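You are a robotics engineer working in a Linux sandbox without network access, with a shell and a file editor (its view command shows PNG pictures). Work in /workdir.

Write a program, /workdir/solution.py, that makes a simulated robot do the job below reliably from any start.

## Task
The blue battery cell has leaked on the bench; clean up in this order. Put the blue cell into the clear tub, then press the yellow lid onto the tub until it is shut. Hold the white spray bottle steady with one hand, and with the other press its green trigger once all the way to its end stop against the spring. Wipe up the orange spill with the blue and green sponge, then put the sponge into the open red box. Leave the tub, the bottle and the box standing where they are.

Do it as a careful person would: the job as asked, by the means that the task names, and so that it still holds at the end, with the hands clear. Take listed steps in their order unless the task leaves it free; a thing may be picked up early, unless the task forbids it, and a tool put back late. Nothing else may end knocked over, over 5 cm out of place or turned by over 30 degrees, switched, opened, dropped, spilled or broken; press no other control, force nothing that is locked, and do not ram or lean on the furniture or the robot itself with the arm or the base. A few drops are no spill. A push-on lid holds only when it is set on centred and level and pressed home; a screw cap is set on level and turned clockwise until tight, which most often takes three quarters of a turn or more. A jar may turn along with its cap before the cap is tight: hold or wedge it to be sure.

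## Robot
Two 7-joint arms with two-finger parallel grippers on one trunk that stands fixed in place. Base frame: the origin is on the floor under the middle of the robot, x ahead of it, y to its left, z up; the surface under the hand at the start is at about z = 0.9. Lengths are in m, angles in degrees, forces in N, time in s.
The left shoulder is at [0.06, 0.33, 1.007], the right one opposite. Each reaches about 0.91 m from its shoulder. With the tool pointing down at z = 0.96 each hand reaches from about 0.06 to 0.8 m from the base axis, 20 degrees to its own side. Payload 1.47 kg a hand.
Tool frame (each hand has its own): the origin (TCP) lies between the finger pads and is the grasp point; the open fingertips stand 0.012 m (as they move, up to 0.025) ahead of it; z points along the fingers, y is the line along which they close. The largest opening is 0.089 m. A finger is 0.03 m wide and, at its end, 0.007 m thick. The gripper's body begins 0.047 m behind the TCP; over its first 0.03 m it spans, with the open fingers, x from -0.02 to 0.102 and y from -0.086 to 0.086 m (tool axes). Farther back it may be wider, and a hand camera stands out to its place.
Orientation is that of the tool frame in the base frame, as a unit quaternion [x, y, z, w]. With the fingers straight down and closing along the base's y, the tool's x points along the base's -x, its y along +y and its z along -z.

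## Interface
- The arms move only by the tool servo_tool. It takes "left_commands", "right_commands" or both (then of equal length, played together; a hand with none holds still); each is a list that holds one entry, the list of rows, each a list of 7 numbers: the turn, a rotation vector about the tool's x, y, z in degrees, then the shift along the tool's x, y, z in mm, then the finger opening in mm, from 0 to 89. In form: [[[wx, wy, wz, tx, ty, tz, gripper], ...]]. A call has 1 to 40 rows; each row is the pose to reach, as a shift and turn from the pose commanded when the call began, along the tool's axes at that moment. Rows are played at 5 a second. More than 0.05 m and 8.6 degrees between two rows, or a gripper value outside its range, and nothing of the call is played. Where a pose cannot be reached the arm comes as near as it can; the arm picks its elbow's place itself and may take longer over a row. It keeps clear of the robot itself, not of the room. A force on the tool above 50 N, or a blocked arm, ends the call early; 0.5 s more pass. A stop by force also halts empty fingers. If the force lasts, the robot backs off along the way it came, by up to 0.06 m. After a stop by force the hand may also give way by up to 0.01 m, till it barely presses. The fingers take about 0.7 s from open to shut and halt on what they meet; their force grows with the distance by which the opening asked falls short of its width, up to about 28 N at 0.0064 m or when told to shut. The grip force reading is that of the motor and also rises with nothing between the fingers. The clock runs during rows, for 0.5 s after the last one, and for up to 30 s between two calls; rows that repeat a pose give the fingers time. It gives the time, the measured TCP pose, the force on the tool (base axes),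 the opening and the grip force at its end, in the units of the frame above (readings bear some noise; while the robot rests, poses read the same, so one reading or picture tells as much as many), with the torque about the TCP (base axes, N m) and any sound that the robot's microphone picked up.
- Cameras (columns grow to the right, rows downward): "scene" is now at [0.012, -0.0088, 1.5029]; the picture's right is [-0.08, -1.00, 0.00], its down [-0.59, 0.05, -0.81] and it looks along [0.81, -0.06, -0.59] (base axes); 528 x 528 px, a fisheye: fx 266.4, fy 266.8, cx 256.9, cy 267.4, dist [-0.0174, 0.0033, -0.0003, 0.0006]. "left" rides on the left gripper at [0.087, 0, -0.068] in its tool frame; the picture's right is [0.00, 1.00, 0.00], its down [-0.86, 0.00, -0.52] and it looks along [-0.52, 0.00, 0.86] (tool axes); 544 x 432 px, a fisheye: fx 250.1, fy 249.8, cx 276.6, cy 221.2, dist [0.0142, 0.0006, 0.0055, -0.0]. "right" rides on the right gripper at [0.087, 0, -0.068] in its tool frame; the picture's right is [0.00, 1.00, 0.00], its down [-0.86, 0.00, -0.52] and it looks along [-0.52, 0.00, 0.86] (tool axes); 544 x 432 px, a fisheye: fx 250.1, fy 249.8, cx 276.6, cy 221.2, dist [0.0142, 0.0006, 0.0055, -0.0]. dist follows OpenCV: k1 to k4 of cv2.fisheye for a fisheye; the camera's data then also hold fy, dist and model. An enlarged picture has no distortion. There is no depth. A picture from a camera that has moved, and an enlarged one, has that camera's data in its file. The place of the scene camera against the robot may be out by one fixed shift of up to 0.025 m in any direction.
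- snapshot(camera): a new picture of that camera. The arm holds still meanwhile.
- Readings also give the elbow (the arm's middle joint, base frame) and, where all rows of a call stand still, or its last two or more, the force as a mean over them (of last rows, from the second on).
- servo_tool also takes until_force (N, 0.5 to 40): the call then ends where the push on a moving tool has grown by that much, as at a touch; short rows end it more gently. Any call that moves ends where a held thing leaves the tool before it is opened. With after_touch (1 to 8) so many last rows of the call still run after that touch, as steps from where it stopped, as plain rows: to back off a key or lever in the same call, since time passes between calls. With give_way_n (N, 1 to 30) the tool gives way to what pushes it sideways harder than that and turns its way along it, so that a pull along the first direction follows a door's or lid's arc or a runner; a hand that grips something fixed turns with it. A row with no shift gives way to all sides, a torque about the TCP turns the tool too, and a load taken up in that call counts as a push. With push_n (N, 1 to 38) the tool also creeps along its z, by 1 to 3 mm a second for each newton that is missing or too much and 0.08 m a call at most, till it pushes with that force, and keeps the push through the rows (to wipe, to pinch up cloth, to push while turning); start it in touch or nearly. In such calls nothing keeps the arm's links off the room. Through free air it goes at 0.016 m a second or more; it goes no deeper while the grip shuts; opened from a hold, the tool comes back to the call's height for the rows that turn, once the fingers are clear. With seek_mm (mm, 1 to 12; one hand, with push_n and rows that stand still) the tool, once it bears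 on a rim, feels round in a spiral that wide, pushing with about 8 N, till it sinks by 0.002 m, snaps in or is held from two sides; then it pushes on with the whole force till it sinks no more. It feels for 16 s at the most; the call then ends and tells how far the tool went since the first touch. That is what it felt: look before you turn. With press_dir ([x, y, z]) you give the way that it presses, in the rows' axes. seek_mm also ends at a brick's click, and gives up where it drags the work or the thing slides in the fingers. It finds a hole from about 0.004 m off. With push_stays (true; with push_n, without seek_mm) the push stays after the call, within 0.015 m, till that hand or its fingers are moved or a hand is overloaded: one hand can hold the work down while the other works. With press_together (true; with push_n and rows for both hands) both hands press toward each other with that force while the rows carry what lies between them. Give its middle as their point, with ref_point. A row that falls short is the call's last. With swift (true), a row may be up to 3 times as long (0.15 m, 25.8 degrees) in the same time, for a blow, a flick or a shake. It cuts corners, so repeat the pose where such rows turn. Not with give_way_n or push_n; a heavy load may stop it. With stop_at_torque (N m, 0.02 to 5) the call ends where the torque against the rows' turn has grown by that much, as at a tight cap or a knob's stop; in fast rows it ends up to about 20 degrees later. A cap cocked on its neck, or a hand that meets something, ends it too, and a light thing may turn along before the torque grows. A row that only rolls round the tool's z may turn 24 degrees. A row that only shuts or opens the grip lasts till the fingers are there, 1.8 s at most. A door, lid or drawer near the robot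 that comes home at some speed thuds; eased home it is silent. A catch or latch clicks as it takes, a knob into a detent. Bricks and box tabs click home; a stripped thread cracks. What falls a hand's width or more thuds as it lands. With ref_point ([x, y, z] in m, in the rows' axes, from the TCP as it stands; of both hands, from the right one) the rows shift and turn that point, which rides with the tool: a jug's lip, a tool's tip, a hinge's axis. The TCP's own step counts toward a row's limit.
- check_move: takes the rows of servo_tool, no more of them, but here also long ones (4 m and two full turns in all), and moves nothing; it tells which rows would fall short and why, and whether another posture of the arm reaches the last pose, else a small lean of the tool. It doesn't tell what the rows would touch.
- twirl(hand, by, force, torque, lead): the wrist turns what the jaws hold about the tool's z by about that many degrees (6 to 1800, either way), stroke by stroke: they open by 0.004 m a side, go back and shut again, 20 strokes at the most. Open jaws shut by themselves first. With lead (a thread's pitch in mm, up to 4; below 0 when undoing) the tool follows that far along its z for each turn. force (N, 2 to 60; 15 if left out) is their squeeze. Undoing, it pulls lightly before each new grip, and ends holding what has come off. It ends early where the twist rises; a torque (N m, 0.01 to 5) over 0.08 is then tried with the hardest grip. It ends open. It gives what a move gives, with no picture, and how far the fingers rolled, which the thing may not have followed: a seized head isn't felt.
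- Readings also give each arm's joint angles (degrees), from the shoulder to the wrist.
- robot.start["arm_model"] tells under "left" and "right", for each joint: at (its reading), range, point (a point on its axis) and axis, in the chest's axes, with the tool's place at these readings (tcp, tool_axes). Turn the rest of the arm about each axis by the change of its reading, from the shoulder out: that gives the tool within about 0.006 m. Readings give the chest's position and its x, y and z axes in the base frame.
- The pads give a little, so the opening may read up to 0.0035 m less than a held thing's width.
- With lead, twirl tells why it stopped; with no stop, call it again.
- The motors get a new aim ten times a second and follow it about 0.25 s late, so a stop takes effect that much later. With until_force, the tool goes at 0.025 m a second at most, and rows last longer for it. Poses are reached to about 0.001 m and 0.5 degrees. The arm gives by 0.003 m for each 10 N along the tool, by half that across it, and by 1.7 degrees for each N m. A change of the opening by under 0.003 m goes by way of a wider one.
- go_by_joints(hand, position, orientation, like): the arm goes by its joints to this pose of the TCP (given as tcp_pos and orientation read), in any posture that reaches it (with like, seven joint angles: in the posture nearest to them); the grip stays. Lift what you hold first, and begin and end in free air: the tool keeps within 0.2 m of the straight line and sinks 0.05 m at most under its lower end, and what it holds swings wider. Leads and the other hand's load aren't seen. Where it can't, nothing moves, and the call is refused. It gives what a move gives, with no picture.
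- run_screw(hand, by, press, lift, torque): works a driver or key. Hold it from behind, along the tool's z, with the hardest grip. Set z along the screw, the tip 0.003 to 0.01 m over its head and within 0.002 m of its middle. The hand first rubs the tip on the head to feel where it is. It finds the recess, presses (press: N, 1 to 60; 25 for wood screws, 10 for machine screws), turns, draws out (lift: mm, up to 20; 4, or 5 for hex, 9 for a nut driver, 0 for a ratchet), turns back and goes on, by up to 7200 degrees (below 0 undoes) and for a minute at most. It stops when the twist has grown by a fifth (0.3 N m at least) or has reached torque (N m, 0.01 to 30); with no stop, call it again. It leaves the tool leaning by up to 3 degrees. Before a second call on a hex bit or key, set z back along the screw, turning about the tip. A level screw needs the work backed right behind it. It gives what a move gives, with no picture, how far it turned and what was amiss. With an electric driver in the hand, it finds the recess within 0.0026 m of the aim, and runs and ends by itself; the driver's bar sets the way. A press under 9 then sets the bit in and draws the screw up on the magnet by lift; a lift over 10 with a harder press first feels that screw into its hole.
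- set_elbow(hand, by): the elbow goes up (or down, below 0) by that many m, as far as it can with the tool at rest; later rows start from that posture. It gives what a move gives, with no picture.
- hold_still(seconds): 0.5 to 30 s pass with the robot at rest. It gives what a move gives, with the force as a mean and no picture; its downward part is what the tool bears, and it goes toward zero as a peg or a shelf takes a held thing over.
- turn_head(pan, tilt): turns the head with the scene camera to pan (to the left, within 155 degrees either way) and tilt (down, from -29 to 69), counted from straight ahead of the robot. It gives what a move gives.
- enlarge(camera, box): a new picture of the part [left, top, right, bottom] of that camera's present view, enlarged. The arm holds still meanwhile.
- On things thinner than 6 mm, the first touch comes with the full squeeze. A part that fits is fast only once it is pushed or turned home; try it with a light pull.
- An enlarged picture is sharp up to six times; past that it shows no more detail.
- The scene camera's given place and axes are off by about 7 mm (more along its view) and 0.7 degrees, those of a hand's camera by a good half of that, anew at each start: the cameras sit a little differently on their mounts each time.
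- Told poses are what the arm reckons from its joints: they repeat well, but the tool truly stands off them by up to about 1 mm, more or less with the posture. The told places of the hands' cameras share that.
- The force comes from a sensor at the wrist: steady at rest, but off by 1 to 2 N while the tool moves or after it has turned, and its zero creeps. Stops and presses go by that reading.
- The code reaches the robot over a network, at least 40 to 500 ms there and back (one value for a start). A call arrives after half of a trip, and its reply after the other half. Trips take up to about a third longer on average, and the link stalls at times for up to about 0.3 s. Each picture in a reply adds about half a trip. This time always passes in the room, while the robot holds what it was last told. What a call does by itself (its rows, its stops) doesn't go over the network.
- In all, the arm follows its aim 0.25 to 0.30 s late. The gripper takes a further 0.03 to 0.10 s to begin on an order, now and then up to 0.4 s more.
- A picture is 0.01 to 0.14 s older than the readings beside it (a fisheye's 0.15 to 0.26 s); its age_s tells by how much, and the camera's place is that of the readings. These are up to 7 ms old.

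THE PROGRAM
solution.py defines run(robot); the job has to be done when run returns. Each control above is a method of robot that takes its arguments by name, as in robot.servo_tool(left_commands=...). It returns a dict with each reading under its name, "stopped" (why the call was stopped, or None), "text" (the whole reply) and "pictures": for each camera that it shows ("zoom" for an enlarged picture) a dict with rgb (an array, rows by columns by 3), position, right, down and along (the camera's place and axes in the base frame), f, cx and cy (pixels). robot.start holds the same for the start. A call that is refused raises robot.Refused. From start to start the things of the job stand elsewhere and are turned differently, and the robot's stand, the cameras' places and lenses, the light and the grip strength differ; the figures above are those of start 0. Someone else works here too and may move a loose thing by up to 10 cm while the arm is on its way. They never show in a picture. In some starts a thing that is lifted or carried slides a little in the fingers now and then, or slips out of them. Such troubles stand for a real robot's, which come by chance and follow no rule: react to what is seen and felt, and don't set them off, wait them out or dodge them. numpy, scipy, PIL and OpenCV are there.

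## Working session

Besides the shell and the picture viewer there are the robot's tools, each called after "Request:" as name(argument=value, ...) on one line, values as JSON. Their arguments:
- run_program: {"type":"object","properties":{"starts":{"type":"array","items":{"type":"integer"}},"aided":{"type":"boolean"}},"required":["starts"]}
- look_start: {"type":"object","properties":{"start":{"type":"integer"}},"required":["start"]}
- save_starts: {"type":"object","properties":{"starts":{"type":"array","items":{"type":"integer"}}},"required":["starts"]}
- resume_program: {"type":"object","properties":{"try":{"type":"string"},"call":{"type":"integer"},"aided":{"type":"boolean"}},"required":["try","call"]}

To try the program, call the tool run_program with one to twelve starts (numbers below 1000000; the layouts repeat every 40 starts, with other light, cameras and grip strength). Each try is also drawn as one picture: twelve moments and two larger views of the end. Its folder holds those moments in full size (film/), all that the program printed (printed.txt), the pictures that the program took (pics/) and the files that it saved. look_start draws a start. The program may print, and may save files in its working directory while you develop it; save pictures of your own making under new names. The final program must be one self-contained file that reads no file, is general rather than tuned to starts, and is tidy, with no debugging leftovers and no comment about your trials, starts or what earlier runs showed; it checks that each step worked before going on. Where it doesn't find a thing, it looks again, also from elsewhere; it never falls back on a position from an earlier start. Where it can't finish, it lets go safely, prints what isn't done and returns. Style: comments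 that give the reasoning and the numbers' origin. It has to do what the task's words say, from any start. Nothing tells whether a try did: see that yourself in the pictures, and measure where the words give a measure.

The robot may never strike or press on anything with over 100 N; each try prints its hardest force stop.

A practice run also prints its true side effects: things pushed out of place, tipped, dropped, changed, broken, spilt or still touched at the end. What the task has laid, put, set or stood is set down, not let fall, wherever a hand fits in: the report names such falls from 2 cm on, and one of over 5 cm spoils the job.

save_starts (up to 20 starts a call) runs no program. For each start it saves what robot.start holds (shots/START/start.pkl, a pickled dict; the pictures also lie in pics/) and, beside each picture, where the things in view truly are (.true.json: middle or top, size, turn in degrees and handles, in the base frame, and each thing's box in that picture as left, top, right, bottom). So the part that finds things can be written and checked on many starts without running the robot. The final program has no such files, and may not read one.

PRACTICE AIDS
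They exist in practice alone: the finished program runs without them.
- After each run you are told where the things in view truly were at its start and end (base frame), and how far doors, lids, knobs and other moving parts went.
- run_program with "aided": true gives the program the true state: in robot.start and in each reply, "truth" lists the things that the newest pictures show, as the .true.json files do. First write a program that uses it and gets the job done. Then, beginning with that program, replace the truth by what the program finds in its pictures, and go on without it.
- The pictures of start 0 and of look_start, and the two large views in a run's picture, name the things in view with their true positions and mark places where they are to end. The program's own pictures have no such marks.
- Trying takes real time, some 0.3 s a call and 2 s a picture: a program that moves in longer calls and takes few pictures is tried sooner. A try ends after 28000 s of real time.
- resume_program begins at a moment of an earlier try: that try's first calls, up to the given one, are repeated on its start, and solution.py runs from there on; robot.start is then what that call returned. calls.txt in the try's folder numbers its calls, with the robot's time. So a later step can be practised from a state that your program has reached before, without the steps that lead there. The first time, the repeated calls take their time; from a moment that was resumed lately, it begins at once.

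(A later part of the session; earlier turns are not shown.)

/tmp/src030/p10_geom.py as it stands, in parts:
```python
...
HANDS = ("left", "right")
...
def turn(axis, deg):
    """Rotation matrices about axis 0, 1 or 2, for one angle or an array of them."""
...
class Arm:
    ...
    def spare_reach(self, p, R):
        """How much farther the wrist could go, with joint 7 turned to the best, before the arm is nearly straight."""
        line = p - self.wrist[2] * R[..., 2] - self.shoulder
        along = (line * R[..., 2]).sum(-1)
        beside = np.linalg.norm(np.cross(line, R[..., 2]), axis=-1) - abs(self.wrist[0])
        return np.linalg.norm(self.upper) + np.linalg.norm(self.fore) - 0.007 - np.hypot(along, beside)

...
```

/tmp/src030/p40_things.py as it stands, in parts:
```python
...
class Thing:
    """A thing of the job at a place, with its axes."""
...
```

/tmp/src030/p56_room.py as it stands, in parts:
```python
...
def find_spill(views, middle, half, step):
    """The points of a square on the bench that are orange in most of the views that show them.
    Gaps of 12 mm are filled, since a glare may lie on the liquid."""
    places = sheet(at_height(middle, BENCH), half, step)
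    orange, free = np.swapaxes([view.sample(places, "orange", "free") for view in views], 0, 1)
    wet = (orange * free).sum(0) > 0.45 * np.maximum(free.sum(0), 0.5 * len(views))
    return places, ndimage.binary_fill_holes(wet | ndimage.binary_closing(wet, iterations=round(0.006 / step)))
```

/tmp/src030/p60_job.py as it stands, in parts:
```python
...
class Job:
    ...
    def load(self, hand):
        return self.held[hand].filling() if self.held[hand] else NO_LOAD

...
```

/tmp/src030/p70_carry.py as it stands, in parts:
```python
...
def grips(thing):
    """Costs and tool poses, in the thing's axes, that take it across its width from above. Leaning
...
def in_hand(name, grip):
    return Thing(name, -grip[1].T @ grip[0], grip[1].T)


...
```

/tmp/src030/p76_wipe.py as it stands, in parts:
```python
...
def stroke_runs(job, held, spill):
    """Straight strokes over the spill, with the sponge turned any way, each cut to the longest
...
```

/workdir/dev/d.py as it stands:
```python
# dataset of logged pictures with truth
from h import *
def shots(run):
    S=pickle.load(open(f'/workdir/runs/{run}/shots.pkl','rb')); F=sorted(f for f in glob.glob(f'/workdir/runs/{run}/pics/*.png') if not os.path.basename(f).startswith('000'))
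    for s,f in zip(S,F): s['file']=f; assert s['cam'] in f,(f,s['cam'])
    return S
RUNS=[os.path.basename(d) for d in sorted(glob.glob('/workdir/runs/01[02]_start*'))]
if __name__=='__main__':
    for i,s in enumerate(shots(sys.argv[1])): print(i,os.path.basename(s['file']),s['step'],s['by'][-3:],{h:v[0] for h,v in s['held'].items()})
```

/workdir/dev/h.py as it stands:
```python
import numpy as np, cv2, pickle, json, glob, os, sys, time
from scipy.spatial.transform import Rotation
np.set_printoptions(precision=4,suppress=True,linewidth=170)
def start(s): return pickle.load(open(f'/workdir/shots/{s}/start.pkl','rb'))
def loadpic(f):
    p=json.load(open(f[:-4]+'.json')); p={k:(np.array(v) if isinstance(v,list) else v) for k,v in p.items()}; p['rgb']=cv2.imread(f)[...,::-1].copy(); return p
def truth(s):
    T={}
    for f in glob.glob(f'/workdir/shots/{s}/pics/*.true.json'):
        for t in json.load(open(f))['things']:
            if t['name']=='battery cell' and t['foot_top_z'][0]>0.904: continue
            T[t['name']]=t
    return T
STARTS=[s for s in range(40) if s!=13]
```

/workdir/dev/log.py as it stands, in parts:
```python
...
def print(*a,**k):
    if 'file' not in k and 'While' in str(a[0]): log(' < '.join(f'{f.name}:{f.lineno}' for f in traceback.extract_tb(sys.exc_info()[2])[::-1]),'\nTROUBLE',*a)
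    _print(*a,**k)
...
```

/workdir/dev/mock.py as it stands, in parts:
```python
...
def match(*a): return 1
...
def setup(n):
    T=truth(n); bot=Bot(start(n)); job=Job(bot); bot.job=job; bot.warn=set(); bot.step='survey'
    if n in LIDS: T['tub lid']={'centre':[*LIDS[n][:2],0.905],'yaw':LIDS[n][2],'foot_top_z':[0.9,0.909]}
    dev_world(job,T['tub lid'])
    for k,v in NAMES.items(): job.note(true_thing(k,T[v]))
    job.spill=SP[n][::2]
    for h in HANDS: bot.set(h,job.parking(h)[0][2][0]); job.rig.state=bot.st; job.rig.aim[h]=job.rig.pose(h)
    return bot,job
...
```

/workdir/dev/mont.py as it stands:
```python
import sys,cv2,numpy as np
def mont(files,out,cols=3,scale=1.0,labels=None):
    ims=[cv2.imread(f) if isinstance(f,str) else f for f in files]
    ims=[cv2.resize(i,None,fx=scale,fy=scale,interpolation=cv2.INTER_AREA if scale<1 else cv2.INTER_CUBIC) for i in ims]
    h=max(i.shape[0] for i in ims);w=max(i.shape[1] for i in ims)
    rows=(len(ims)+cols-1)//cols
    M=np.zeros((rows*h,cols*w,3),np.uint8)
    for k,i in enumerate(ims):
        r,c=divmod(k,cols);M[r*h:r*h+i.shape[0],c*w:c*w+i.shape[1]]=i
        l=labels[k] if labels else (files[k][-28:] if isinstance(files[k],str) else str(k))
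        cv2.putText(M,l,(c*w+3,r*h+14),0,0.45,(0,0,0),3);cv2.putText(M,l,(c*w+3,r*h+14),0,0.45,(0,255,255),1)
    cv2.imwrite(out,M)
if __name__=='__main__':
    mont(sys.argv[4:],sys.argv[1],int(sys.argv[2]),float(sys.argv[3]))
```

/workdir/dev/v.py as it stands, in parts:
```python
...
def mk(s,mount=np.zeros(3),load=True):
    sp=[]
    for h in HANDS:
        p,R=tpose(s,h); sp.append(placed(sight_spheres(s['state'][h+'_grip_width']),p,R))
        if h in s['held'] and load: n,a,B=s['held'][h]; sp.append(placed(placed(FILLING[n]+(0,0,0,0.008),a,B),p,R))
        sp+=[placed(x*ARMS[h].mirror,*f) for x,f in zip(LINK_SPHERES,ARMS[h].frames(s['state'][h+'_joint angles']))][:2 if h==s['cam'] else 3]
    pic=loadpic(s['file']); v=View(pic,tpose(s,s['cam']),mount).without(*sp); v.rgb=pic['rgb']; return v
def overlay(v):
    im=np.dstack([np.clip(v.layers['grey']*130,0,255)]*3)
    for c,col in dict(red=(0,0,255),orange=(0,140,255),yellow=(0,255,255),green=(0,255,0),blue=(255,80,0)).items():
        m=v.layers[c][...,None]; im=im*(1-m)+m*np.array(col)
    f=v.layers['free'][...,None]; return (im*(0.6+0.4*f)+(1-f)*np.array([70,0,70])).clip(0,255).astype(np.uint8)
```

```bash
cd /workdir; for s in 61 40 46 47 48 41 50; do echo $s $(stat -c %y runs/030_start$s/log.txt | cut -c12-19) $(grep -c leant runs/030_start$s/log.txt) $(grep '^==' runs/030_start$s/log.txt | tr '\n' ' '); done; echo; grep -n 'find\|spot\|note bottle\|TROUBLE\|snapshot\|leant' runs/030_start46/log.txt | sed -n '/spot bottle/,$p' | cut -c1-130 | head -60
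```

```text
61 22:19:51 0 == survey cpu 1 == tub_the_cell cpu 46 == shut_the_tub cpu 50 == spray cpu 79 == wipe cpu 82 == box_the_sponge cpu 109 == stand_clear cpu 134
40 22:23:57 0 == survey cpu 1 == tub_the_cell cpu 54 == shut_the_tub cpu 60 == spray cpu 88 == wipe cpu 103 == box_the_sponge cpu 134 == stand_clear cpu 165
46 22:28:20 4 == survey cpu 1 == tub_the_cell cpu 48 == shut_the_tub cpu 53 == spray cpu 62 == stand_clear cpu 128
47 22:20:19 0 == survey cpu 1 == tub_the_cell cpu 46 == shut_the_tub cpu 53 == spray cpu 67 == wipe cpu 71 == box_the_sponge cpu 110 == stand_clear cpu 142
48 01:27:52 0 == survey cpu 1 == tub_the_cell cpu 49 == shut_the_tub cpu 55 == spray cpu 63 == wipe cpu 87 == stand_clear cpu 278
41 22:17:25 0 == survey cpu 1 == tub_the_cell cpu 54 == shut_the_tub cpu 61 == spray cpu 70 == wipe cpu 77 == box_the_sponge cpu 119 == stand_clear cpu 147
50 22:18:44 0 == survey cpu 1 == tub_the_cell cpu 51 == shut_the_tub cpu 59 == spray cpu 69 == wipe cpu 77 == box_the_sponge cpu 121 == stand_clear cpu 153

166:   spot bottle 24 False q 0.00
169:148 snapshot {'camera': 'right'} 25
170:   spot bottle 25 False q 0.00
171:   note bottle [ 0.4697 -1.2076  0.9   ] -46 up [0. 0. 1.] 
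172:   find bottle [24, 25] 0.125 True q 0.46
179:156 snapshot {'camera': 'right'} 26
180:   spot bottle 26 False q 0.00
191:168 snapshot {'camera': 'right'} 27
192:   spot bottle 27 False q 0.00
193:   find bottle [26, 27] 0.125 False q 0.00
195:TROUBLE While trying to spray once: the bottle is not where it was
202:177 snapshot {'camera': 'right'} 28
204:180 snapshot {'camera': 'right'} 29
206:183 snapshot {'camera': 'right'} 30
213:191 snapshot {'camera': 'left'} 31
215:194 snapshot {'camera': 'left'} 32
217:197 snapshot {'camera': 'left'} 33
219:200 snapshot {'camera': 'right'} 34
221:203 snapshot {'camera': 'right'} 35
223:206 snapshot {'camera': 'right'} 36
225:209 snapshot {'camera': 'left'} 37
227:212 snapshot {'camera': 'left'} 38
229:215 snapshot {'camera': 'left'} 39
230:   note bottle [ 0.4506 -1.1401  0.9   ] -138 up [0. 0. 1.] 
231:   find bottle [28, 34, 31, 37] 1.0 True q 0.67
237:222 snapshot {'camera': 'right'} 40
238:   spot bottle 40 False q 0.00
241:226 snapshot {'camera': 'right'} 41
242:   spot bottle 41 False q 0.00
243:   note bottle [ 0.3345 -1.1353  0.9   ] -64 up [0. 0. 1.] 
244:   find bottle [40, 41] 0.125 True q 0.42
247:230 snapshot {'camera': 'right'} 42
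248:   spot bottle 42 False q 0.00
250:233 snapshot {'camera': 'right'} 43
251:   spot bottle 43 False q 0.00
252:   find bottle [42, 43] 0.125 False q 0.00
254:TROUBLE While trying to spray once: the bottle is not where it was
261:242 snapshot {'camera': 'left'} 44
263:245 snapshot {'camera': 'left'} 45
265:248 snapshot {'camera': 'left'} 46
272:256 snapshot {'camera': 'right'} 47
274:259 snapshot {'camera': 'right'} 48
276:262 snapshot {'camera': 'right'} 49
279:266 snapshot {'camera': 'right'} 50
281:269 snapshot {'camera': 'right'} 51
283:272 snapshot {'camera': 'right'} 52
286:276 snapshot {'camera': 'left'} 53
288:279 snapshot {'camera': 'left'} 54
290:282 snapshot {'camera': 'left'} 55
291:   note bottle [ 0.4365 -1.2498  0.9   ] 44 up [0. 0. 1.] 
292:   find bottle [44, 53, 47, 50] 1.0 True q 0.54
300:291 snapshot {'camera': 'right'} 56
301:   spot bottle 56 False q 0.07
310:301 snapshot {'camera': 'right'} 57
311:   spot bottle 57 False q 0.00
312:   note bottle [ 0.4161 -1.2145  0.9   ] -23 up [0. 0. 1.] 
313:   find bottle [56, 57] 0.125 True q 0.43
316:305 snapshot {'camera': 'right'} 58
317:   spot bottle 58 False q 0.03
325:314 snapshot {'camera': 'right'} 59
```

```bash
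cd /workdir/dev; export OMP_NUM_THREADS=1 OPENBLAS_NUM_THREADS=1; cat > t44.py <<'E'
from v import *
S=shots('030_start48'); idx=[i for i,s in enumerate(S) if 'spill_left' in s['by']]; print(len(S),len(idx),idx[:8])
ims=[]
for i in idx[:4]:
    v=mk(S[i],S[i]['mount']); ims+=[v.rgb[...,::-1].copy(),overlay(v)]
mont(ims,'/tmp/m.png',4,0.62,[str(i) for i in idx[:4] for _ in (0,1)])
S=shots('030_start46'); idx=[i for i,s in enumerate(S) if s['step']=='spray']; print(idx[:20])
mont([loadpic(S[i]['file'])['rgb'][...,::-1].copy() for i in idx[:12]],'/tmp/m2.png',4,0.6,[str(i) for i in idx[:12]])
E
python t44.py
```

```text
Traceback (most recent call last):
  File "/workdir/dev/t44.py", line 2, in <module>
    S=shots('030_start48'); idx=[i for i,s in enumerate(S) if 'spill_left' in s['by']]; print(len(S),len(idx),idx[:8])
  File "/workdir/dev/d.py", line 5, in shots
    for s,f in zip(S,F): s['file']=f; assert s['cam'] in f,(f,s['cam'])
                                             ^^^^^^^^^^^^^
AssertionError: ('/workdir/runs/030_start48/pics/1065_left.png', 'right')
```

View /tmp/m.png

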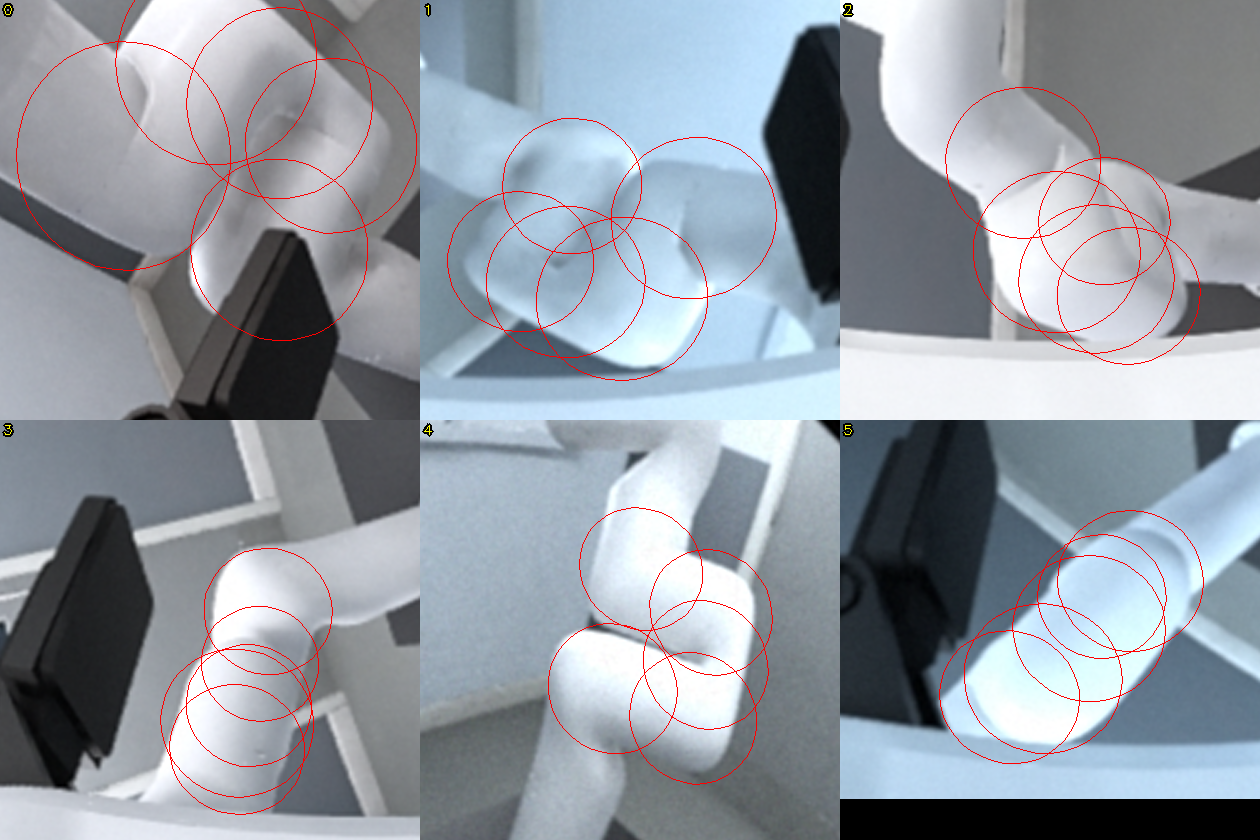

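View /tmp/m2.png

```text
The path /tmp/m2.png does not exist. Please provide a valid path.
```

```bash
cd /workdir/dev; export OMP_NUM_THREADS=1 OPENBLAS_NUM_THREADS=1; cat d.py | head -8; cat > t44.py <<'E'
from v import *
def sh(r):
    S=pickle.load(open(f'/workdir/runs/{r}/shots.pkl','rb'))
    F=sorted([f for f in glob.glob(f'/workdir/runs/{r}/pics/*.png') if '/000_' not in f],key=lambda f:int(f.split('/')[-1].split('_')[0]))
    for s,f in zip(S,F): s['file']=f
    return S
if __name__=='__main__':
    S=sh('030_start48'); idx=[i for i,s in enumerate(S) if 'spill_left' in s['by']]; print(len(S),len(idx),idx[:8])
    ims=[]
    for i in idx[:4]:
        v=mk(S[i],S[i]['mount']); ims+=[v.rgb[...,::-1].copy(),overlay(v)]
    mont(ims,'/tmp/m.png',4,0.62,[str(i) for i in idx[:4] for _ in (0,1)])
    S=sh('030_start46'); idx=[0,3,6,9,24,25,28,34]
    mont([loadpic(S[i]['file'])['rgb'][...,::-1].copy() for i in idx],'/tmp/m2.png',4,0.62,[str(i)+S[i]['cam'] for i in idx])
E
python t44.py; sed -n '1,60p' ../runs/030_start46/log.txt | grep 'note\|find' | cut -c1-120; cat sv.py | cut -c1-250
```

```text
# dataset of logged pictures with truth
from h import *
def shots(run):
    S=pickle.load(open(f'/workdir/runs/{run}/shots.pkl','rb')); F=sorted(f for f in glob.glob(f'/workdir/runs/{run}/pics/*.png') if not os.path.basename(f).startswith('000'))
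    for s,f in zip(S,F): s['file']=f; assert s['cam'] in f,(f,s['cam'])
    return S
RUNS=[os.path.basename(d) for d in sorted(glob.glob('/workdir/runs/01[02]_start*'))]
if __name__=='__main__':
150 80 [34, 35, 36, 37, 38, 39, 40, 41]
   note box [ 0.5968 -0.4239  0.9   ] -138 up [0. 0. 1.] 
   find box [0, 3] 1.0 True q 0.93
   note lid [ 0.5789 -0.1552  0.9   ] 0 up [0. 0. 1.] 
   find lid [0, 3] 1.0 True q 0.92
   find sponge [0, 3] 1.0 False q 0.00
   note box [ 0.5956 -0.4262  0.9   ] -138 up [0. 0. 1.] 
   find box [0, 6, 3, 9] 1.0 True q 0.93
   note lid [ 0.58   -0.1563  0.9   ] 0 up [0. 0. 1.] 
   find lid [0, 6, 3, 9] 1.0 True q 0.94
   note sponge [ 0.6703 -0.5194  0.916 ] 67 up [0. 0. 1.] 
   find sponge [0, 6, 3, 9] 1.0 True q 0.75
   note sponge [ 0.6703 -0.5194  0.916 ] 67 up [0. 0. 1.] 
   find sponge [0, 6, 3, 9] 1.0 True q 0.75
   note bottle [ 0.4386 -1.1091  0.9   ] 49 up [0. 0. 1.] 
   find bottle [0, 6, 3, 9] 1.0 True q 0.51
   note cell [ 0.2458 -0.3449  0.9325] 0 up [0. 0. 1.] 
   find cell [0, 6, 3, 9] 1.0 True q 0.74
# replay of the survey on logged pictures: python3 sv.py run...
from v import *
import traceback,v as VV
def err(t,T): return f"{np.round(1000*(t.p-T.p)[:2]).astype(int)}"+(f"{wrap(azimuth(t.R[:,0])-azimuth(T.R[:,0]),180 if t.name=='sponge' else 360):+.0f}" if t.name in('box','bottle','sponge') else '')
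class Bot:
    def __init__(s,st): s.start=st
Rig.fingers=lambda *a:0
Q={}
_s=search
def search(name,views,prior):
    r=_s(name,views,prior); Q[name]=r[1]; return r
_t=find_tub
def find_tub(*a):
    r=_t(*a); Q['tub']=r[1]; return r
VV.search=search; VV.find_tub=find_tub
def replay(r,first=0):
    S=shots(r)[first:first+12]; V=[mk(s) for s in S]
    VV.look_round=lambda job:{h:[v for v,s in zip(V,S) if s['cam']==h] for h in HANDS}
    job=Job(Bot(start(int(r.split('start')[1])%40))); note=''
    try: survey(job)
    except Trouble as e: note=str(e)
    return job,S,V,note
if __name__=='__main__':
  for r in sys.argv[1:]:
    t0=time.time(); job,S,V,note=replay(r); T=S[-1]['truth']
    print(r,*[f"{k} {err(t,true_thing(k,T[NAMES[k]])) if NAMES[k] in T else ''} q{Q[k]:.2f} |" for k,t in job.things.items()],note,{k:round(float(q),2) for k,q in Q.items() if k not in job.things} or '',f'{time.time()-t0:.0f}s',flush=True)
```

View /tmp/m.png

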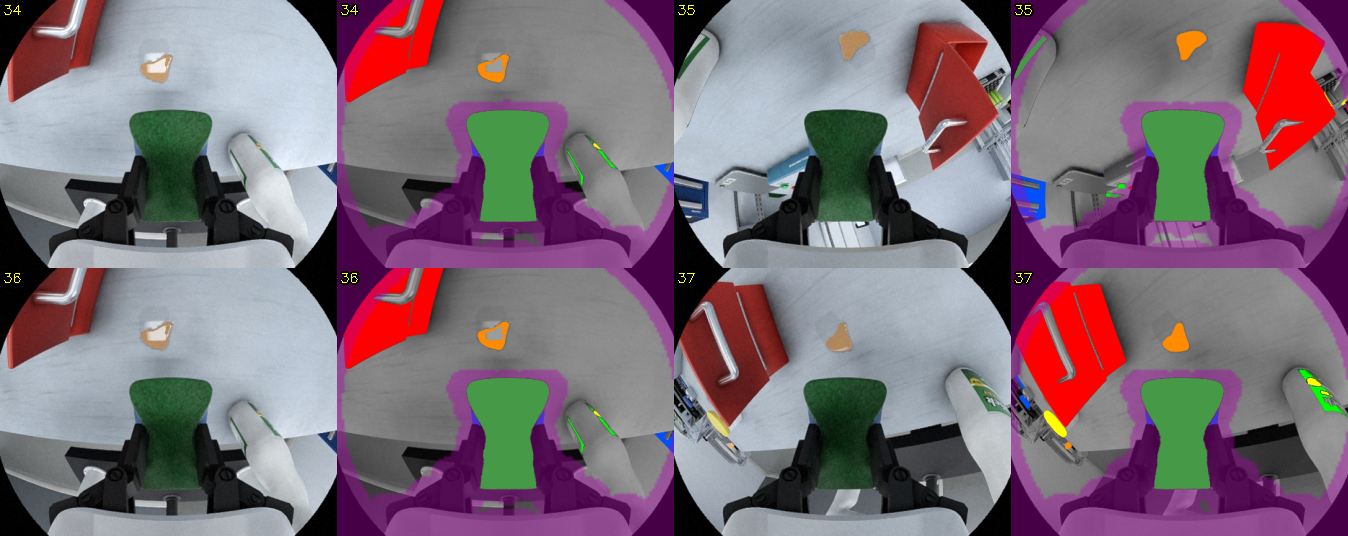

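View /tmp/m2.png

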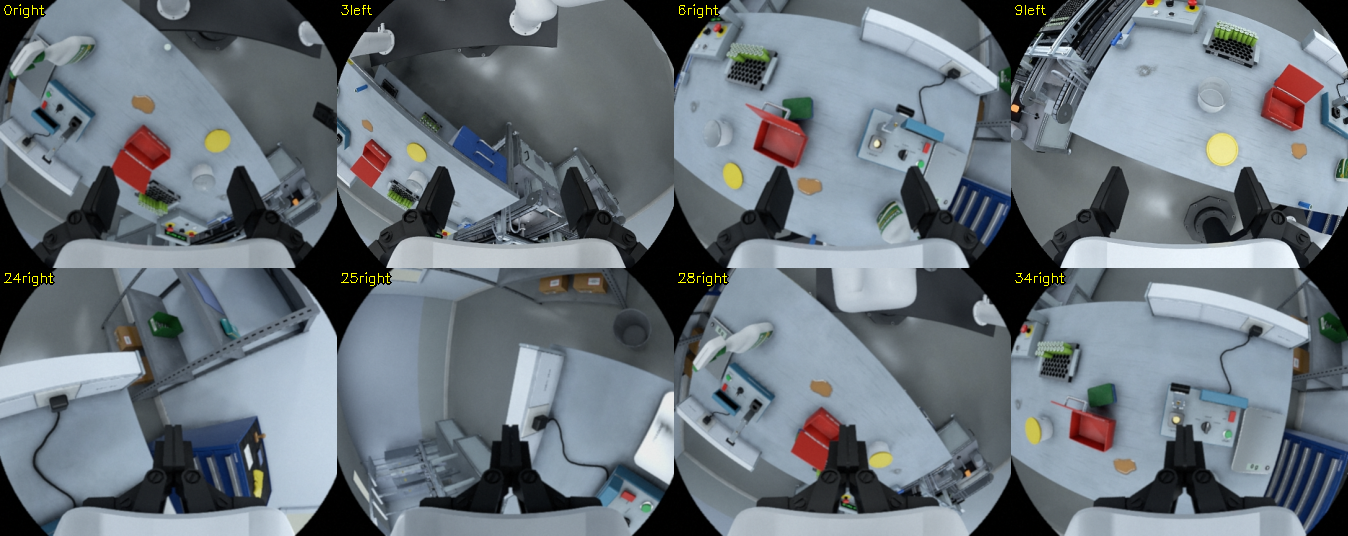

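```bash
cd /workdir; sed -n '/^== wipe/,$p' runs/030_start48/log.txt | grep -v 'go_by' | cut -c1-118 | head -92; cd dev; export OMP_NUM_THREADS=1; cat > t45.py <<'E'
from t44 import *
np.set_printoptions(precision=3,suppress=True,linewidth=200)
S=sh('030_start48'); s=S[34]; print(s['held'], s['things']['box'][0])
for i in (34,35,36,37,42,43,149):
    if i>=len(S): continue
    v=mk(S[i],S[i]['mount']); P,w=find_spill([v],np.array([0.55,0.02,0.9]),0.1,0.004); print(i,S[i]['by'][-2],w.sum(),P[w].min(0)[:2] if w.any() else '',P[w].max(0)[:2] if w.any() else '')
ims=[loadpic(S[i]['file'])['rgb'][...,::-1].copy() for i in (31,32,33,34)]
ims+=[cv2.resize(cv2.imread(f),(544,432)) for f in sorted(glob.glob('../runs/030_start48/film/*'))[2:6]]
mont(ims,'/tmp/m.png',4,0.62)
E
python t45.py
```

```text
== wipe cpu 87
202 servo r 410.9 [0.2409, -0.4556, 1.3262] F [-0.3, -0.4, 0.1] w 0.0497 0.1  
204 servo r 414.3 [0.1608, -0.5009, 1.3191] F [-0.5, -0.2, 0.2] w 0.0497 0.1  
206 servo l 420.3 [0.6424, 0.1923, 1.0883] F [-0.2, 0.6, 0.0] w 0.0 22.6  
208 snapshot {'camera': 'left'} 27
   note box [0.6434 0.1382 0.9   ] 169 up [0. 0. 1.] 
   spot box 27 True q 0.91
209 servo l 446.6 [0.7262, 0.104, 1.0186] F [0.5, 0.3, -0.5] w 0.0 22.6  
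211 snapshot {'camera': 'left'} 28
   note sponge [0.7446 0.009  0.916 ] -9 up [0. 0. 1.] 
   spot sponge 28 True q 0.93
212 servo r 450.6 [0.16, -0.5001, 1.3205] F [-0.1, -0.1, 0.1] w 0.0 20.0  
213 servo l 457.4 [0.1604, 0.4997, 1.3201] F [0.5, 0.0, -0.8] w 0.0 22.9  
215 servo r 463.8 [0.6986, -0.0994, 1.0902] F [-0.7, -0.7, 0.1] w 0.0 20.0  
217 servo r 468.2 [0.7272, -0.0278, 1.034] F [-1.0, -0.7, 0.5] w 0.0 20.2  
219 servo r 470.7 [0.7354, -0.0096, 1.0204] F [-0.9, -0.6, 0.5] w 0.0 19.9  
220 servo r 471.9 [0.7442, 0.0076, 1.0117] F [-1.0, -0.6, 0.7] w 0.0 19.8  
222 snapshot {'camera': 'right'} 29
   note sponge [0.7451 0.0077 0.916 ] -9 up [0. 0. 1.] 
   spot sponge 29 True q 0.95
223 servo r 475.0 [0.7442, 0.0062, 1.0108] F [-1.3, -0.4, 0.5] w 0.0 20.2  
224 servo r 477.4 [0.7446, 0.0057, 0.976] F [0.1, -0.1, 0.0] w 0.0 20.3  
225 servo r 480.5 [0.7443, 0.0063, 0.9565] F [0.2, -0.1, 1.1] w 0.0 21.5  stopped in row 11 (right hand): the force on
226 servo r 482.1 [0.7445, 0.006, 0.9543] F [0.0, 0.1, 2.2] w 0.0 21.8  
227 servo r 484.0 [0.7042, -0.0324, 0.9538] F [1.0, 0.9, 2.2] w 0.0 22.3  
228 servo r 485.7 [0.704, -0.0325, 1.0069] F [0.1, -0.1, -0.2] w 0.0 20.1  
   note sponge [ 0.7046 -0.031   0.916 ] -9 up [0. 0. 1.] 
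229 servo r 488.0 [0.6734, -0.0818, 1.0416] F [0.5, 0.5, -0.2] w 0.0 20.0  
231 snapshot {'camera': 'right'} 30
   note sponge [ 0.7055 -0.0304  0.916 ] -9 up [0. 0. 1.] 
   spot sponge 30 True q 0.97
232 servo r 491.7 [0.6734, -0.0814, 1.0414] F [0.6, 0.2, -0.2] w 0.0 20.5  
233 servo r 494.1 [0.7051, -0.0316, 1.0102] F [0.1, -0.3, -0.2] w 0.0 20.2  
236 snapshot {'camera': 'right'} 31
   note sponge [ 0.7046 -0.0304  0.916 ] -9 up [0. 0. 1.] 
   spot sponge 31 True q 0.96
237 servo r 498.6 [0.7041, -0.0323, 1.0097] F [0.1, -0.1, -0.1] w 0.0 20.3  
238 servo r 501.0 [0.7039, -0.0322, 0.9743] F [-0.2, 0.1, 0.0] w 0.0 20.0  
239 servo r 503.8 [0.7042, -0.0319, 0.9577] F [-0.3, 0.0, 1.1] w 0.0 21.7  stopped in row 10 (right hand): the force o
240 servo r 505.5 [0.7042, -0.0317, 0.9558] F [-0.3, 0.3, 1.6] w 0.0 21.5  
241 servo r 507.4 [0.6648, -0.0723, 0.9546] F [0.7, 1.1, 1.9] w 0.0 21.5  
242 servo r 509.1 [0.6649, -0.0723, 1.0061] F [-0.2, 0.0, -0.1] w 0.0 20.0  
   note sponge [ 0.6655 -0.0704  0.916 ] -9 up [0. 0. 1.] 
243 servo r 511.6 [0.6374, -0.1225, 1.0421] F [0.6, 0.7, 0.0] w 0.0 20.4  
245 snapshot {'camera': 'right'} 32
   note sponge [ 0.6672 -0.07    0.916 ] -6 up [0. 0. 1.] 
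   spot sponge 32 True q 0.96
246 servo l 516.2 [0.1605, 0.4997, 1.3201] F [-0.1, 0.3, -0.5] w 0.0861 0.0  
247 servo r 519.6 [0.4012, -0.3661, 1.2907] F [1.4, 0.0, -0.8] w 0.0 20.2  
249 servo r 523.6 [0.1601, -0.4997, 1.3193] F [1.2, 0.4, -1.0] w 0.0 19.9  
251 servo l 533.3 [0.6113, -0.0149, 1.1173] F [0.5, -0.4, -0.4] w 0.0861 0.0  
253 servo l 536.8 [0.6265, -0.0663, 1.0712] F [0.7, 0.2, -0.8] w 0.0861 0.0  
255 servo l 539.5 [0.6506, -0.0684, 1.0057] F [0.3, -0.4, -0.7] w 0.0861 0.0  
257 snapshot {'camera': 'left'} 33
   note sponge [ 0.6674 -0.0696  0.916 ] -5 up [0. 0. 1.] 
   spot sponge 33 True q 0.95
258 servo l 542.8 [0.6544, -0.0685, 0.9855] F [0.4, -0.2, 0.1] w 0.0861 0.0  
259 servo l 545.6 [0.6624, -0.0693, 0.9366] F [0.5, 0.3, -0.1] w 0.0861 0.0  
260 servo l 547.1 [0.6628, -0.07, 0.9408] F [-0.3, 1.1, 4.4] w 0.0392 8.5  
261 servo l 549.3 [0.6509, -0.0683, 1.006] F [0.2, 0.5, 0.0] w 0.0392 6.5  
262 servo l 551.4 [0.6408, -0.057, 0.9765] F [-0.3, 0.0, -0.3] w 0.0392 6.2  
263 servo l 552.5 [0.6414, -0.0566, 0.9767] F [-0.4, 0.3, -0.2] w 0.0392 6.1  
264 servo l 554.6 [0.6413, -0.057, 0.9555] F [0.8, 0.0, -0.4] w 0.0392 6.2  
265 servo l 556.8 [0.6413, -0.0573, 0.9451] F [0.1, 0.0, 1.5] w 0.0392 6.6  stopped in row 7 (left hand): the force on
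266 servo l 558.5 [0.6414, -0.0561, 0.945] F [-0.1, 1.1, 1.5] w 0.0392 6.2  
267 servo l 559.9 [0.6413, -0.0571, 0.9765] F [-0.1, 0.3, -0.1] w 0.0392 6.2  
268 servo l 561.6 [0.6318, -0.0599, 0.9578] F [0.1, 0.2, -0.4] w 0.0392 5.8  
270 servo l 564.5 [0.6247, -0.0629, 0.9763] F [0.2, 0.4, 0.2] w 0.0392 5.8  
272 servo l 566.7 [0.6248, -0.063, 0.9775] F [-0.2, -0.1, 0.1] w 0.0392 6.1  
273 servo l 568.6 [0.6246, -0.0629, 0.9559] F [0.6, -0.2, -0.4] w 0.0392 4.9  
274 servo l 570.9 [0.6242, -0.0632, 0.9448] F [0.1, 0.5, 1.4] w 0.0392 6.4  stopped in row 7 (left hand): the force on
275 servo l 572.4 [0.6258, -0.0628, 0.9457] F [-0.2, -0.2, 0.7] w 0.0392 6.4  
276 servo l 573.6 [0.6248, -0.0629, 0.977] F [-0.2, 0.2, -0.8] w 0.0392 6.0  
277 servo l 575.8 [0.6278, -0.048, 0.9769] F [-0.2, 0.3, -1.0] w 0.0392 5.8  
279 servo l 578.4 [0.627, -0.0482, 0.9772] F [-0.4, 0.5, -0.5] w 0.0392 5.6  
280 servo l 580.3 [0.6269, -0.0478, 0.9554] F [-0.3, 0.2, -0.3] w 0.0392 5.7  
281 servo l 582.5 [0.627, -0.0488, 0.9458] F [0.1, -0.5, 1.2] w 0.0392 6.0  stopped in row 7 (left hand): the force on
282 servo l 584.2 [0.6266, -0.0472, 0.9451] F [-0.2, 0.6, 1.4] w 0.0392 7.1  
283 servo l 585.5 [0.6268, -0.0479, 0.9756] F [0.1, -0.2, -0.1] w 0.0392 5.8  
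284 servo l 587.0 [0.6189, -0.0453, 0.9652] F [0.2, -0.5, -0.5] w 0.0392 6.4  
285 servo l 588.6 [0.6053, -0.0454, 0.9765] F [0.4, -0.1, 0.1] w 0.0392 5.4  
287 servo l 590.9 [0.606, -0.0454, 0.9769] F [-0.1, -0.1, 0.0] w 0.0392 6.0  
288 servo l 592.8 [0.6055, -0.0456, 0.9548] F [0.1, -0.2, -0.4] w 0.0392 5.9  
289 servo l 595.1 [0.6058, -0.046, 0.9452] F [0.1, 0.3, 1.0] w 0.0392 7.0  stopped in row 7 (left hand): the force on 
290 servo l 596.4 [0.6053, -0.0449, 0.945] F [0.1, 0.0, 1.7] w 0.0392 6.9  
291 servo l 597.7 [0.6052, -0.0457, 0.9758] F [0.6, 0.3, -0.2] w 0.0392 6.0  
292 servo l 599.7 [0.6223, -0.0321, 0.9754] F [0.1, 0.1, -0.6] w 0.0392 6.0  
293 servo l 600.7 [0.6222, -0.0321, 0.9754] F [0.1, 0.1, -0.2] w 0.0392 6.7  
294 servo l 602.6 [0.6226, -0.0323, 0.9549] F [-0.6, 0.1, -0.3] w 0.0392 5.9  
295 servo l 604.9 [0.6219, -0.0329, 0.945] F [0.4, -0.1, 1.3] w 0.0392 6.5  stopped in row 7 (left hand): the force on
296 servo l 606.1 [0.6218, -0.0316, 0.945] F [0.5, 0.9, 1.4] w 0.0392 6.7  
297 servo l 607.4 [0.6221, -0.0322, 0.977] F [0.5, -0.1, -0.4] w 0.0392 5.8  
{'left': ('sponge', array([-0.002, -0.   ,  0.021]), array([[ 0.941,  0.001,  0.339],
       [-0.001, -1.   ,  0.005],
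       [ 0.339, -0.005, -0.941]]))} [0.643 0.138 0.9  ]
34 spill_left 70 [0.578 0.   ] [0.614 0.04 ]
35 spill_left 70 [0.578 0.   ] [0.614 0.04 ]
36 spill_left 69 [0.578 0.   ] [0.614 0.04 ]
37 spill_left 70 [0.578 0.   ] [0.614 0.04 ]
42 spill_left 65 [0.578 0.   ] [0.614 0.04 ]
43 spill_left 66 [0.578 0.   ] [0.61 0.04]
149 spill_left 9 [0.59  0.032] [0.602 0.04 ]
```

View /tmp/m.png

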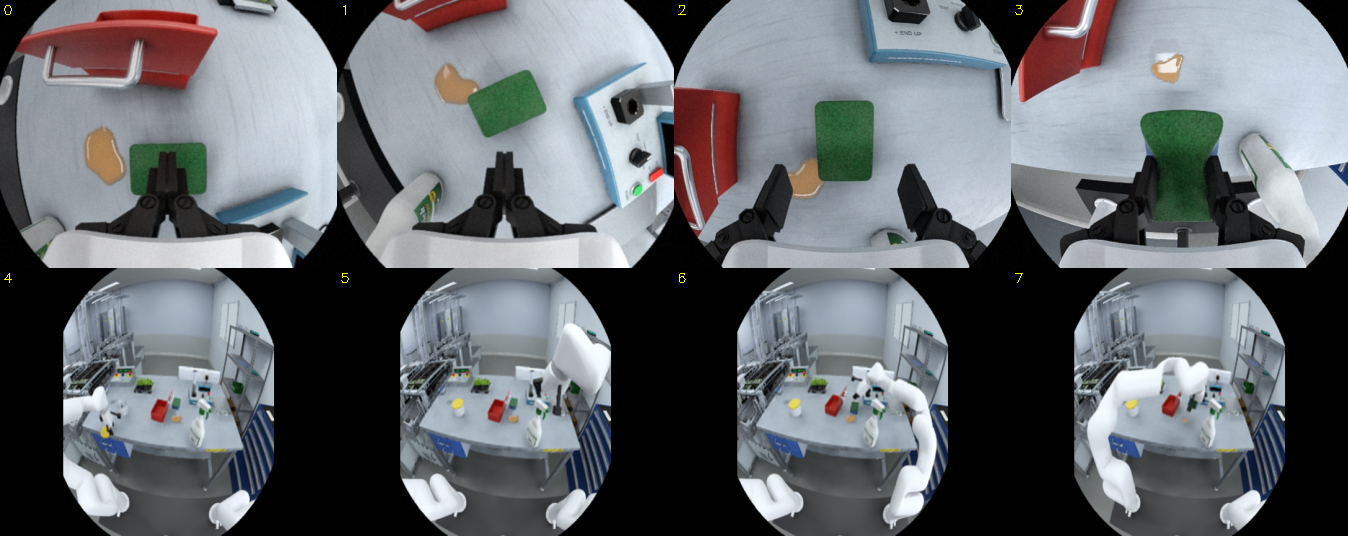

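```bash
cd /workdir/dev; export OMP_NUM_THREADS=1 OPENBLAS_NUM_THREADS=1; cat > t46.py <<'E'
from t44 import *
for f in sorted(glob.glob('../runs/030_start*/shots.pkl')+glob.glob('../runs/029_start*/shots.pkl')+glob.glob('../runs/028_start*/shots.pkl')+glob.glob('../runs/018_start[67]/shots.pkl')):
    r=f.split('/')[2]; S=sh(r)
    if len(S)<13 or 'bottle' not in S[12]['things']: continue
    V=[mk(s,S[12]['mount'] if s['cam']==S[12]['cam'] else next((t['mount'] for t in S[12:] if t['cam']==s['cam']),s['mount'])) for s in S[:12]]
    T=[Thing('bottle',*S[12]['things']['bottle'])]
    if r=='030_start46': T.append(Thing('bottle',np.array([0.2261,-0.636,0.9]),turn(2,-62)))
    for t in T: print(r,t.p[:2].round(2),' | '.join(' '.join(f'{match(t,[v]):.2f}'[2:] for v in V[k:k+3]) for k in range(0,12,3)),flush=True)
E
cat > t47.py <<'E'
from mock import *
for n in [8,31,0,21,6,7]+[n for n in STARTS if n not in (8,31,0,21,6,7)][::2]:
    t0=time.time(); bot,job=setup(n); out=[]
    for c,g in grips(job.things['sponge']):
        poses,cov=stroke_runs(job,in_hand('sponge',g),job.spill[::2]); b=[]
        for h in HANDS:
            ok=np.all([job.rig.arms[h].spare_reach(p,R)>0 for p,R in poses],0); b.append(1-cov[ok].any(0).mean())
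        out.append('%.2f/%.2f'%tuple(b))
    print(n,*out,f'{time.time()-t0:.0f}s',flush=True)
E
(timeout 100 python t47.py > /tmp/t47.txt 2>&1 &); timeout 100 python t46.py; cat /tmp/t47.txt
```

```text
018_start6 [ 0.22 -0.63] 67 72 70 | 00 00 00 | 00 00 00 | 00 00 00
018_start7 [0.66 0.3 ] 66 63 64 | 60 62 63 | 00 00 00 | 68 72 67
028_start0 [0.82 0.27] 64 63 65 | 56 12 58 | 64 66 59 | 00 00 00
028_start21 [0.73 0.19] 27 00 65 | 20 28 25 | 74 73 61 | 23 64 64
028_start23 [ 0.27 -0.16] 68 58 00 | 65 66 65 | 00 00 00 | 00 00 00
028_start26 [ 0.38 -0.1 ] 66 65 65 | 64 63 66 | 00 00 00 | 50 42 00
028_start27 [ 0.51 -0.22] 64 65 65 | 61 56 61 | 00 00 00 | 49 46 52
028_start29 [ 0.45 -0.23] 65 63 64 | 58 59 54 | 00 00 00 | 00 00 00
029_start21 [0.73 0.19] 30 00 67 | 34 36 41 | 00 00 00 | 67 47 57
029_start30 [ 0.25 -0.15] 68 28 00 | 71 65 59 | 00 00 00 | 00 00 00
029_start32 [ 0.49 -0.14] 73 68 65 | 71 61 65 | 00 00 00 | 56 27 00
029_start33 [ 0.45 -0.21] 65 61 60 | 57 60 60 | 00 54 32 | 66 01 17
029_start34 [ 0.37 -0.42] 66 63 58 | 00 00 00 | 70 66 66 | 00 00 00
029_start38 [ 0.55 -0.36] 65 66 64 | 56 57 53 | 57 65 66 | 00 00 00
029_start39 [ 0.49 -0.32] 60 58 58 | 31 40 44 | 00 00 00 | 00 00 00
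030_start40 [0.82 0.27] 00 00 18 | 67 67 67 | 69 70 70 | 00 00 00
030_start41 [ 0.48 -0.26] 68 57 00 | 69 70 67 | 00 00 00 | 00 00 00
030_start46 [ 0.44 -1.11] 00 00 00 | 00 00 00 | 60 00 00 | 00 00 00
030_start46 [ 0.23 -0.64] 48 49 00 | 00 00 00 | 00 00 00 | 00 00 00
030_start47 [0.66 0.3 ] 58 57 61 | 49 50 52 | 00 00 00 | 49 40 43
030_start48 [ 0.46 -0.15] 54 54 03 | 65 64 54 | 00 00 00 | 00 00 00
030_start50 [ 0.26 -0.  ] 67 54 57 | 61 64 64 | 00 00 00 | 00 00 00
030_start61 [0.73 0.19] 55 23 47 | 12 28 25 | 70 69 64 | 67 64 66
8 0.56/0.55 0.46/0.45 0.31/0.31 0.13/0.02 0.00/0.00 0.00/0.00 0.14/0.03 0.00/0.00 2s
31 0.00/0.00 0.00/0.00 0.00/0.00 0.00/0.00 0.00/0.00 0.00/0.00 0.00/0.00 0.00/0.00 2s
0 1.00/1.00 0.00/1.00 0.00/0.47 0.00/0.00 0.00/0.96 0.00/0.00 0.00/0.00 0.00/0.00 2s
21 0.79/1.00 0.00/0.01 0.00/0.00 0.00/0.00 0.00/0.00 0.00/0.00 0.00/0.00 0.00/0.00 2s
6 1.00/0.00 1.00/0.00 0.25/0.00 0.00/0.00 0.83/0.00 0.00/0.00 0.00/0.00 0.00/0.00 1s
7 0.00/1.00 0.00/1.00 0.00/0.05 0.00/0.00 0.00/0.74 0.00/0.00 0.00/0.00 0.00/0.02 2s
1 0.00/0.00 0.00/0.00 0.00/0.00 0.00/0.00 0.00/0.00 0.00/0.00 0.00/0.00 0.00/0.00 1s
3 0.28/0.00 0.00/0.00 0.00/0.00 0.00/0.00 0.00/0.00 0.00/0.00 0.00/0.00 0.00/0.00 1s
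5 0.00/0.00 0.00/0.00 0.00/0.00 0.00/0.00 0.00/0.00 0.00/0.00 0.00/0.00 0.00/0.00 1s
10 0.00/0.00 0.00/0.00 0.00/0.00 0.00/0.00 0.00/0.00 0.00/0.00 0.00/0.00 0.00/0.00 2s
12 0.00/0.00 0.00/0.00 0.00/0.00 0.00/0.00 0.00/0.00 0.00/0.00 0.00/0.00 0.00/0.00 2s
15 0.00/0.00 0.00/0.00 0.00/0.00 0.00/0.00 0.00/0.00 0.00/0.00 0.00/0.00 0.00/0.00 2s
17 0.00/0.00 0.00/0.00 0.00/0.00 0.00/0.00 0.00/0.00 0.00/0.00 0.00/0.00 0.00/0.00 1s
19 0.00/0.00 0.00/0.00 0.00/0.00 0.00/0.00 0.00/0.00 0.00/0.00 0.00/0.00 0.00/0.00 2s
22 0.00/0.00 0.00/0.00 0.00/0.00 0.00/0.00 0.00/0.00 0.00/0.00 0.00/0.00 0.00/0.00 2s
24 0.00/0.00 0.00/0.00 0.00/0.00 0.00/0.00 0.00/0.00 0.00/0.00 0.00/0.00 0.00/0.00 1s
26 0.00/0.00 0.00/0.00 0.00/0.00 0.00/0.00 0.00/0.00 0.00/0.00 0.00/0.00 0.00/0.00 2s
28 0.00/0.00 0.00/0.00 0.00/0.00 0.00/0.00 0.00/0.00 0.00/0.00 0.00/0.00 0.00/0.00 1s
30 0.00/0.00 0.00/0.00 0.00/0.00 0.00/0.00 0.00/0.00 0.00/0.00 0.00/0.00 0.00/0.00 1s
33 0.00/0.00 0.00/0.00 0.00/0.00 0.00/0.00 0.00/0.00 0.00/0.00 0.00/0.00 0.00/0.00 2s
```

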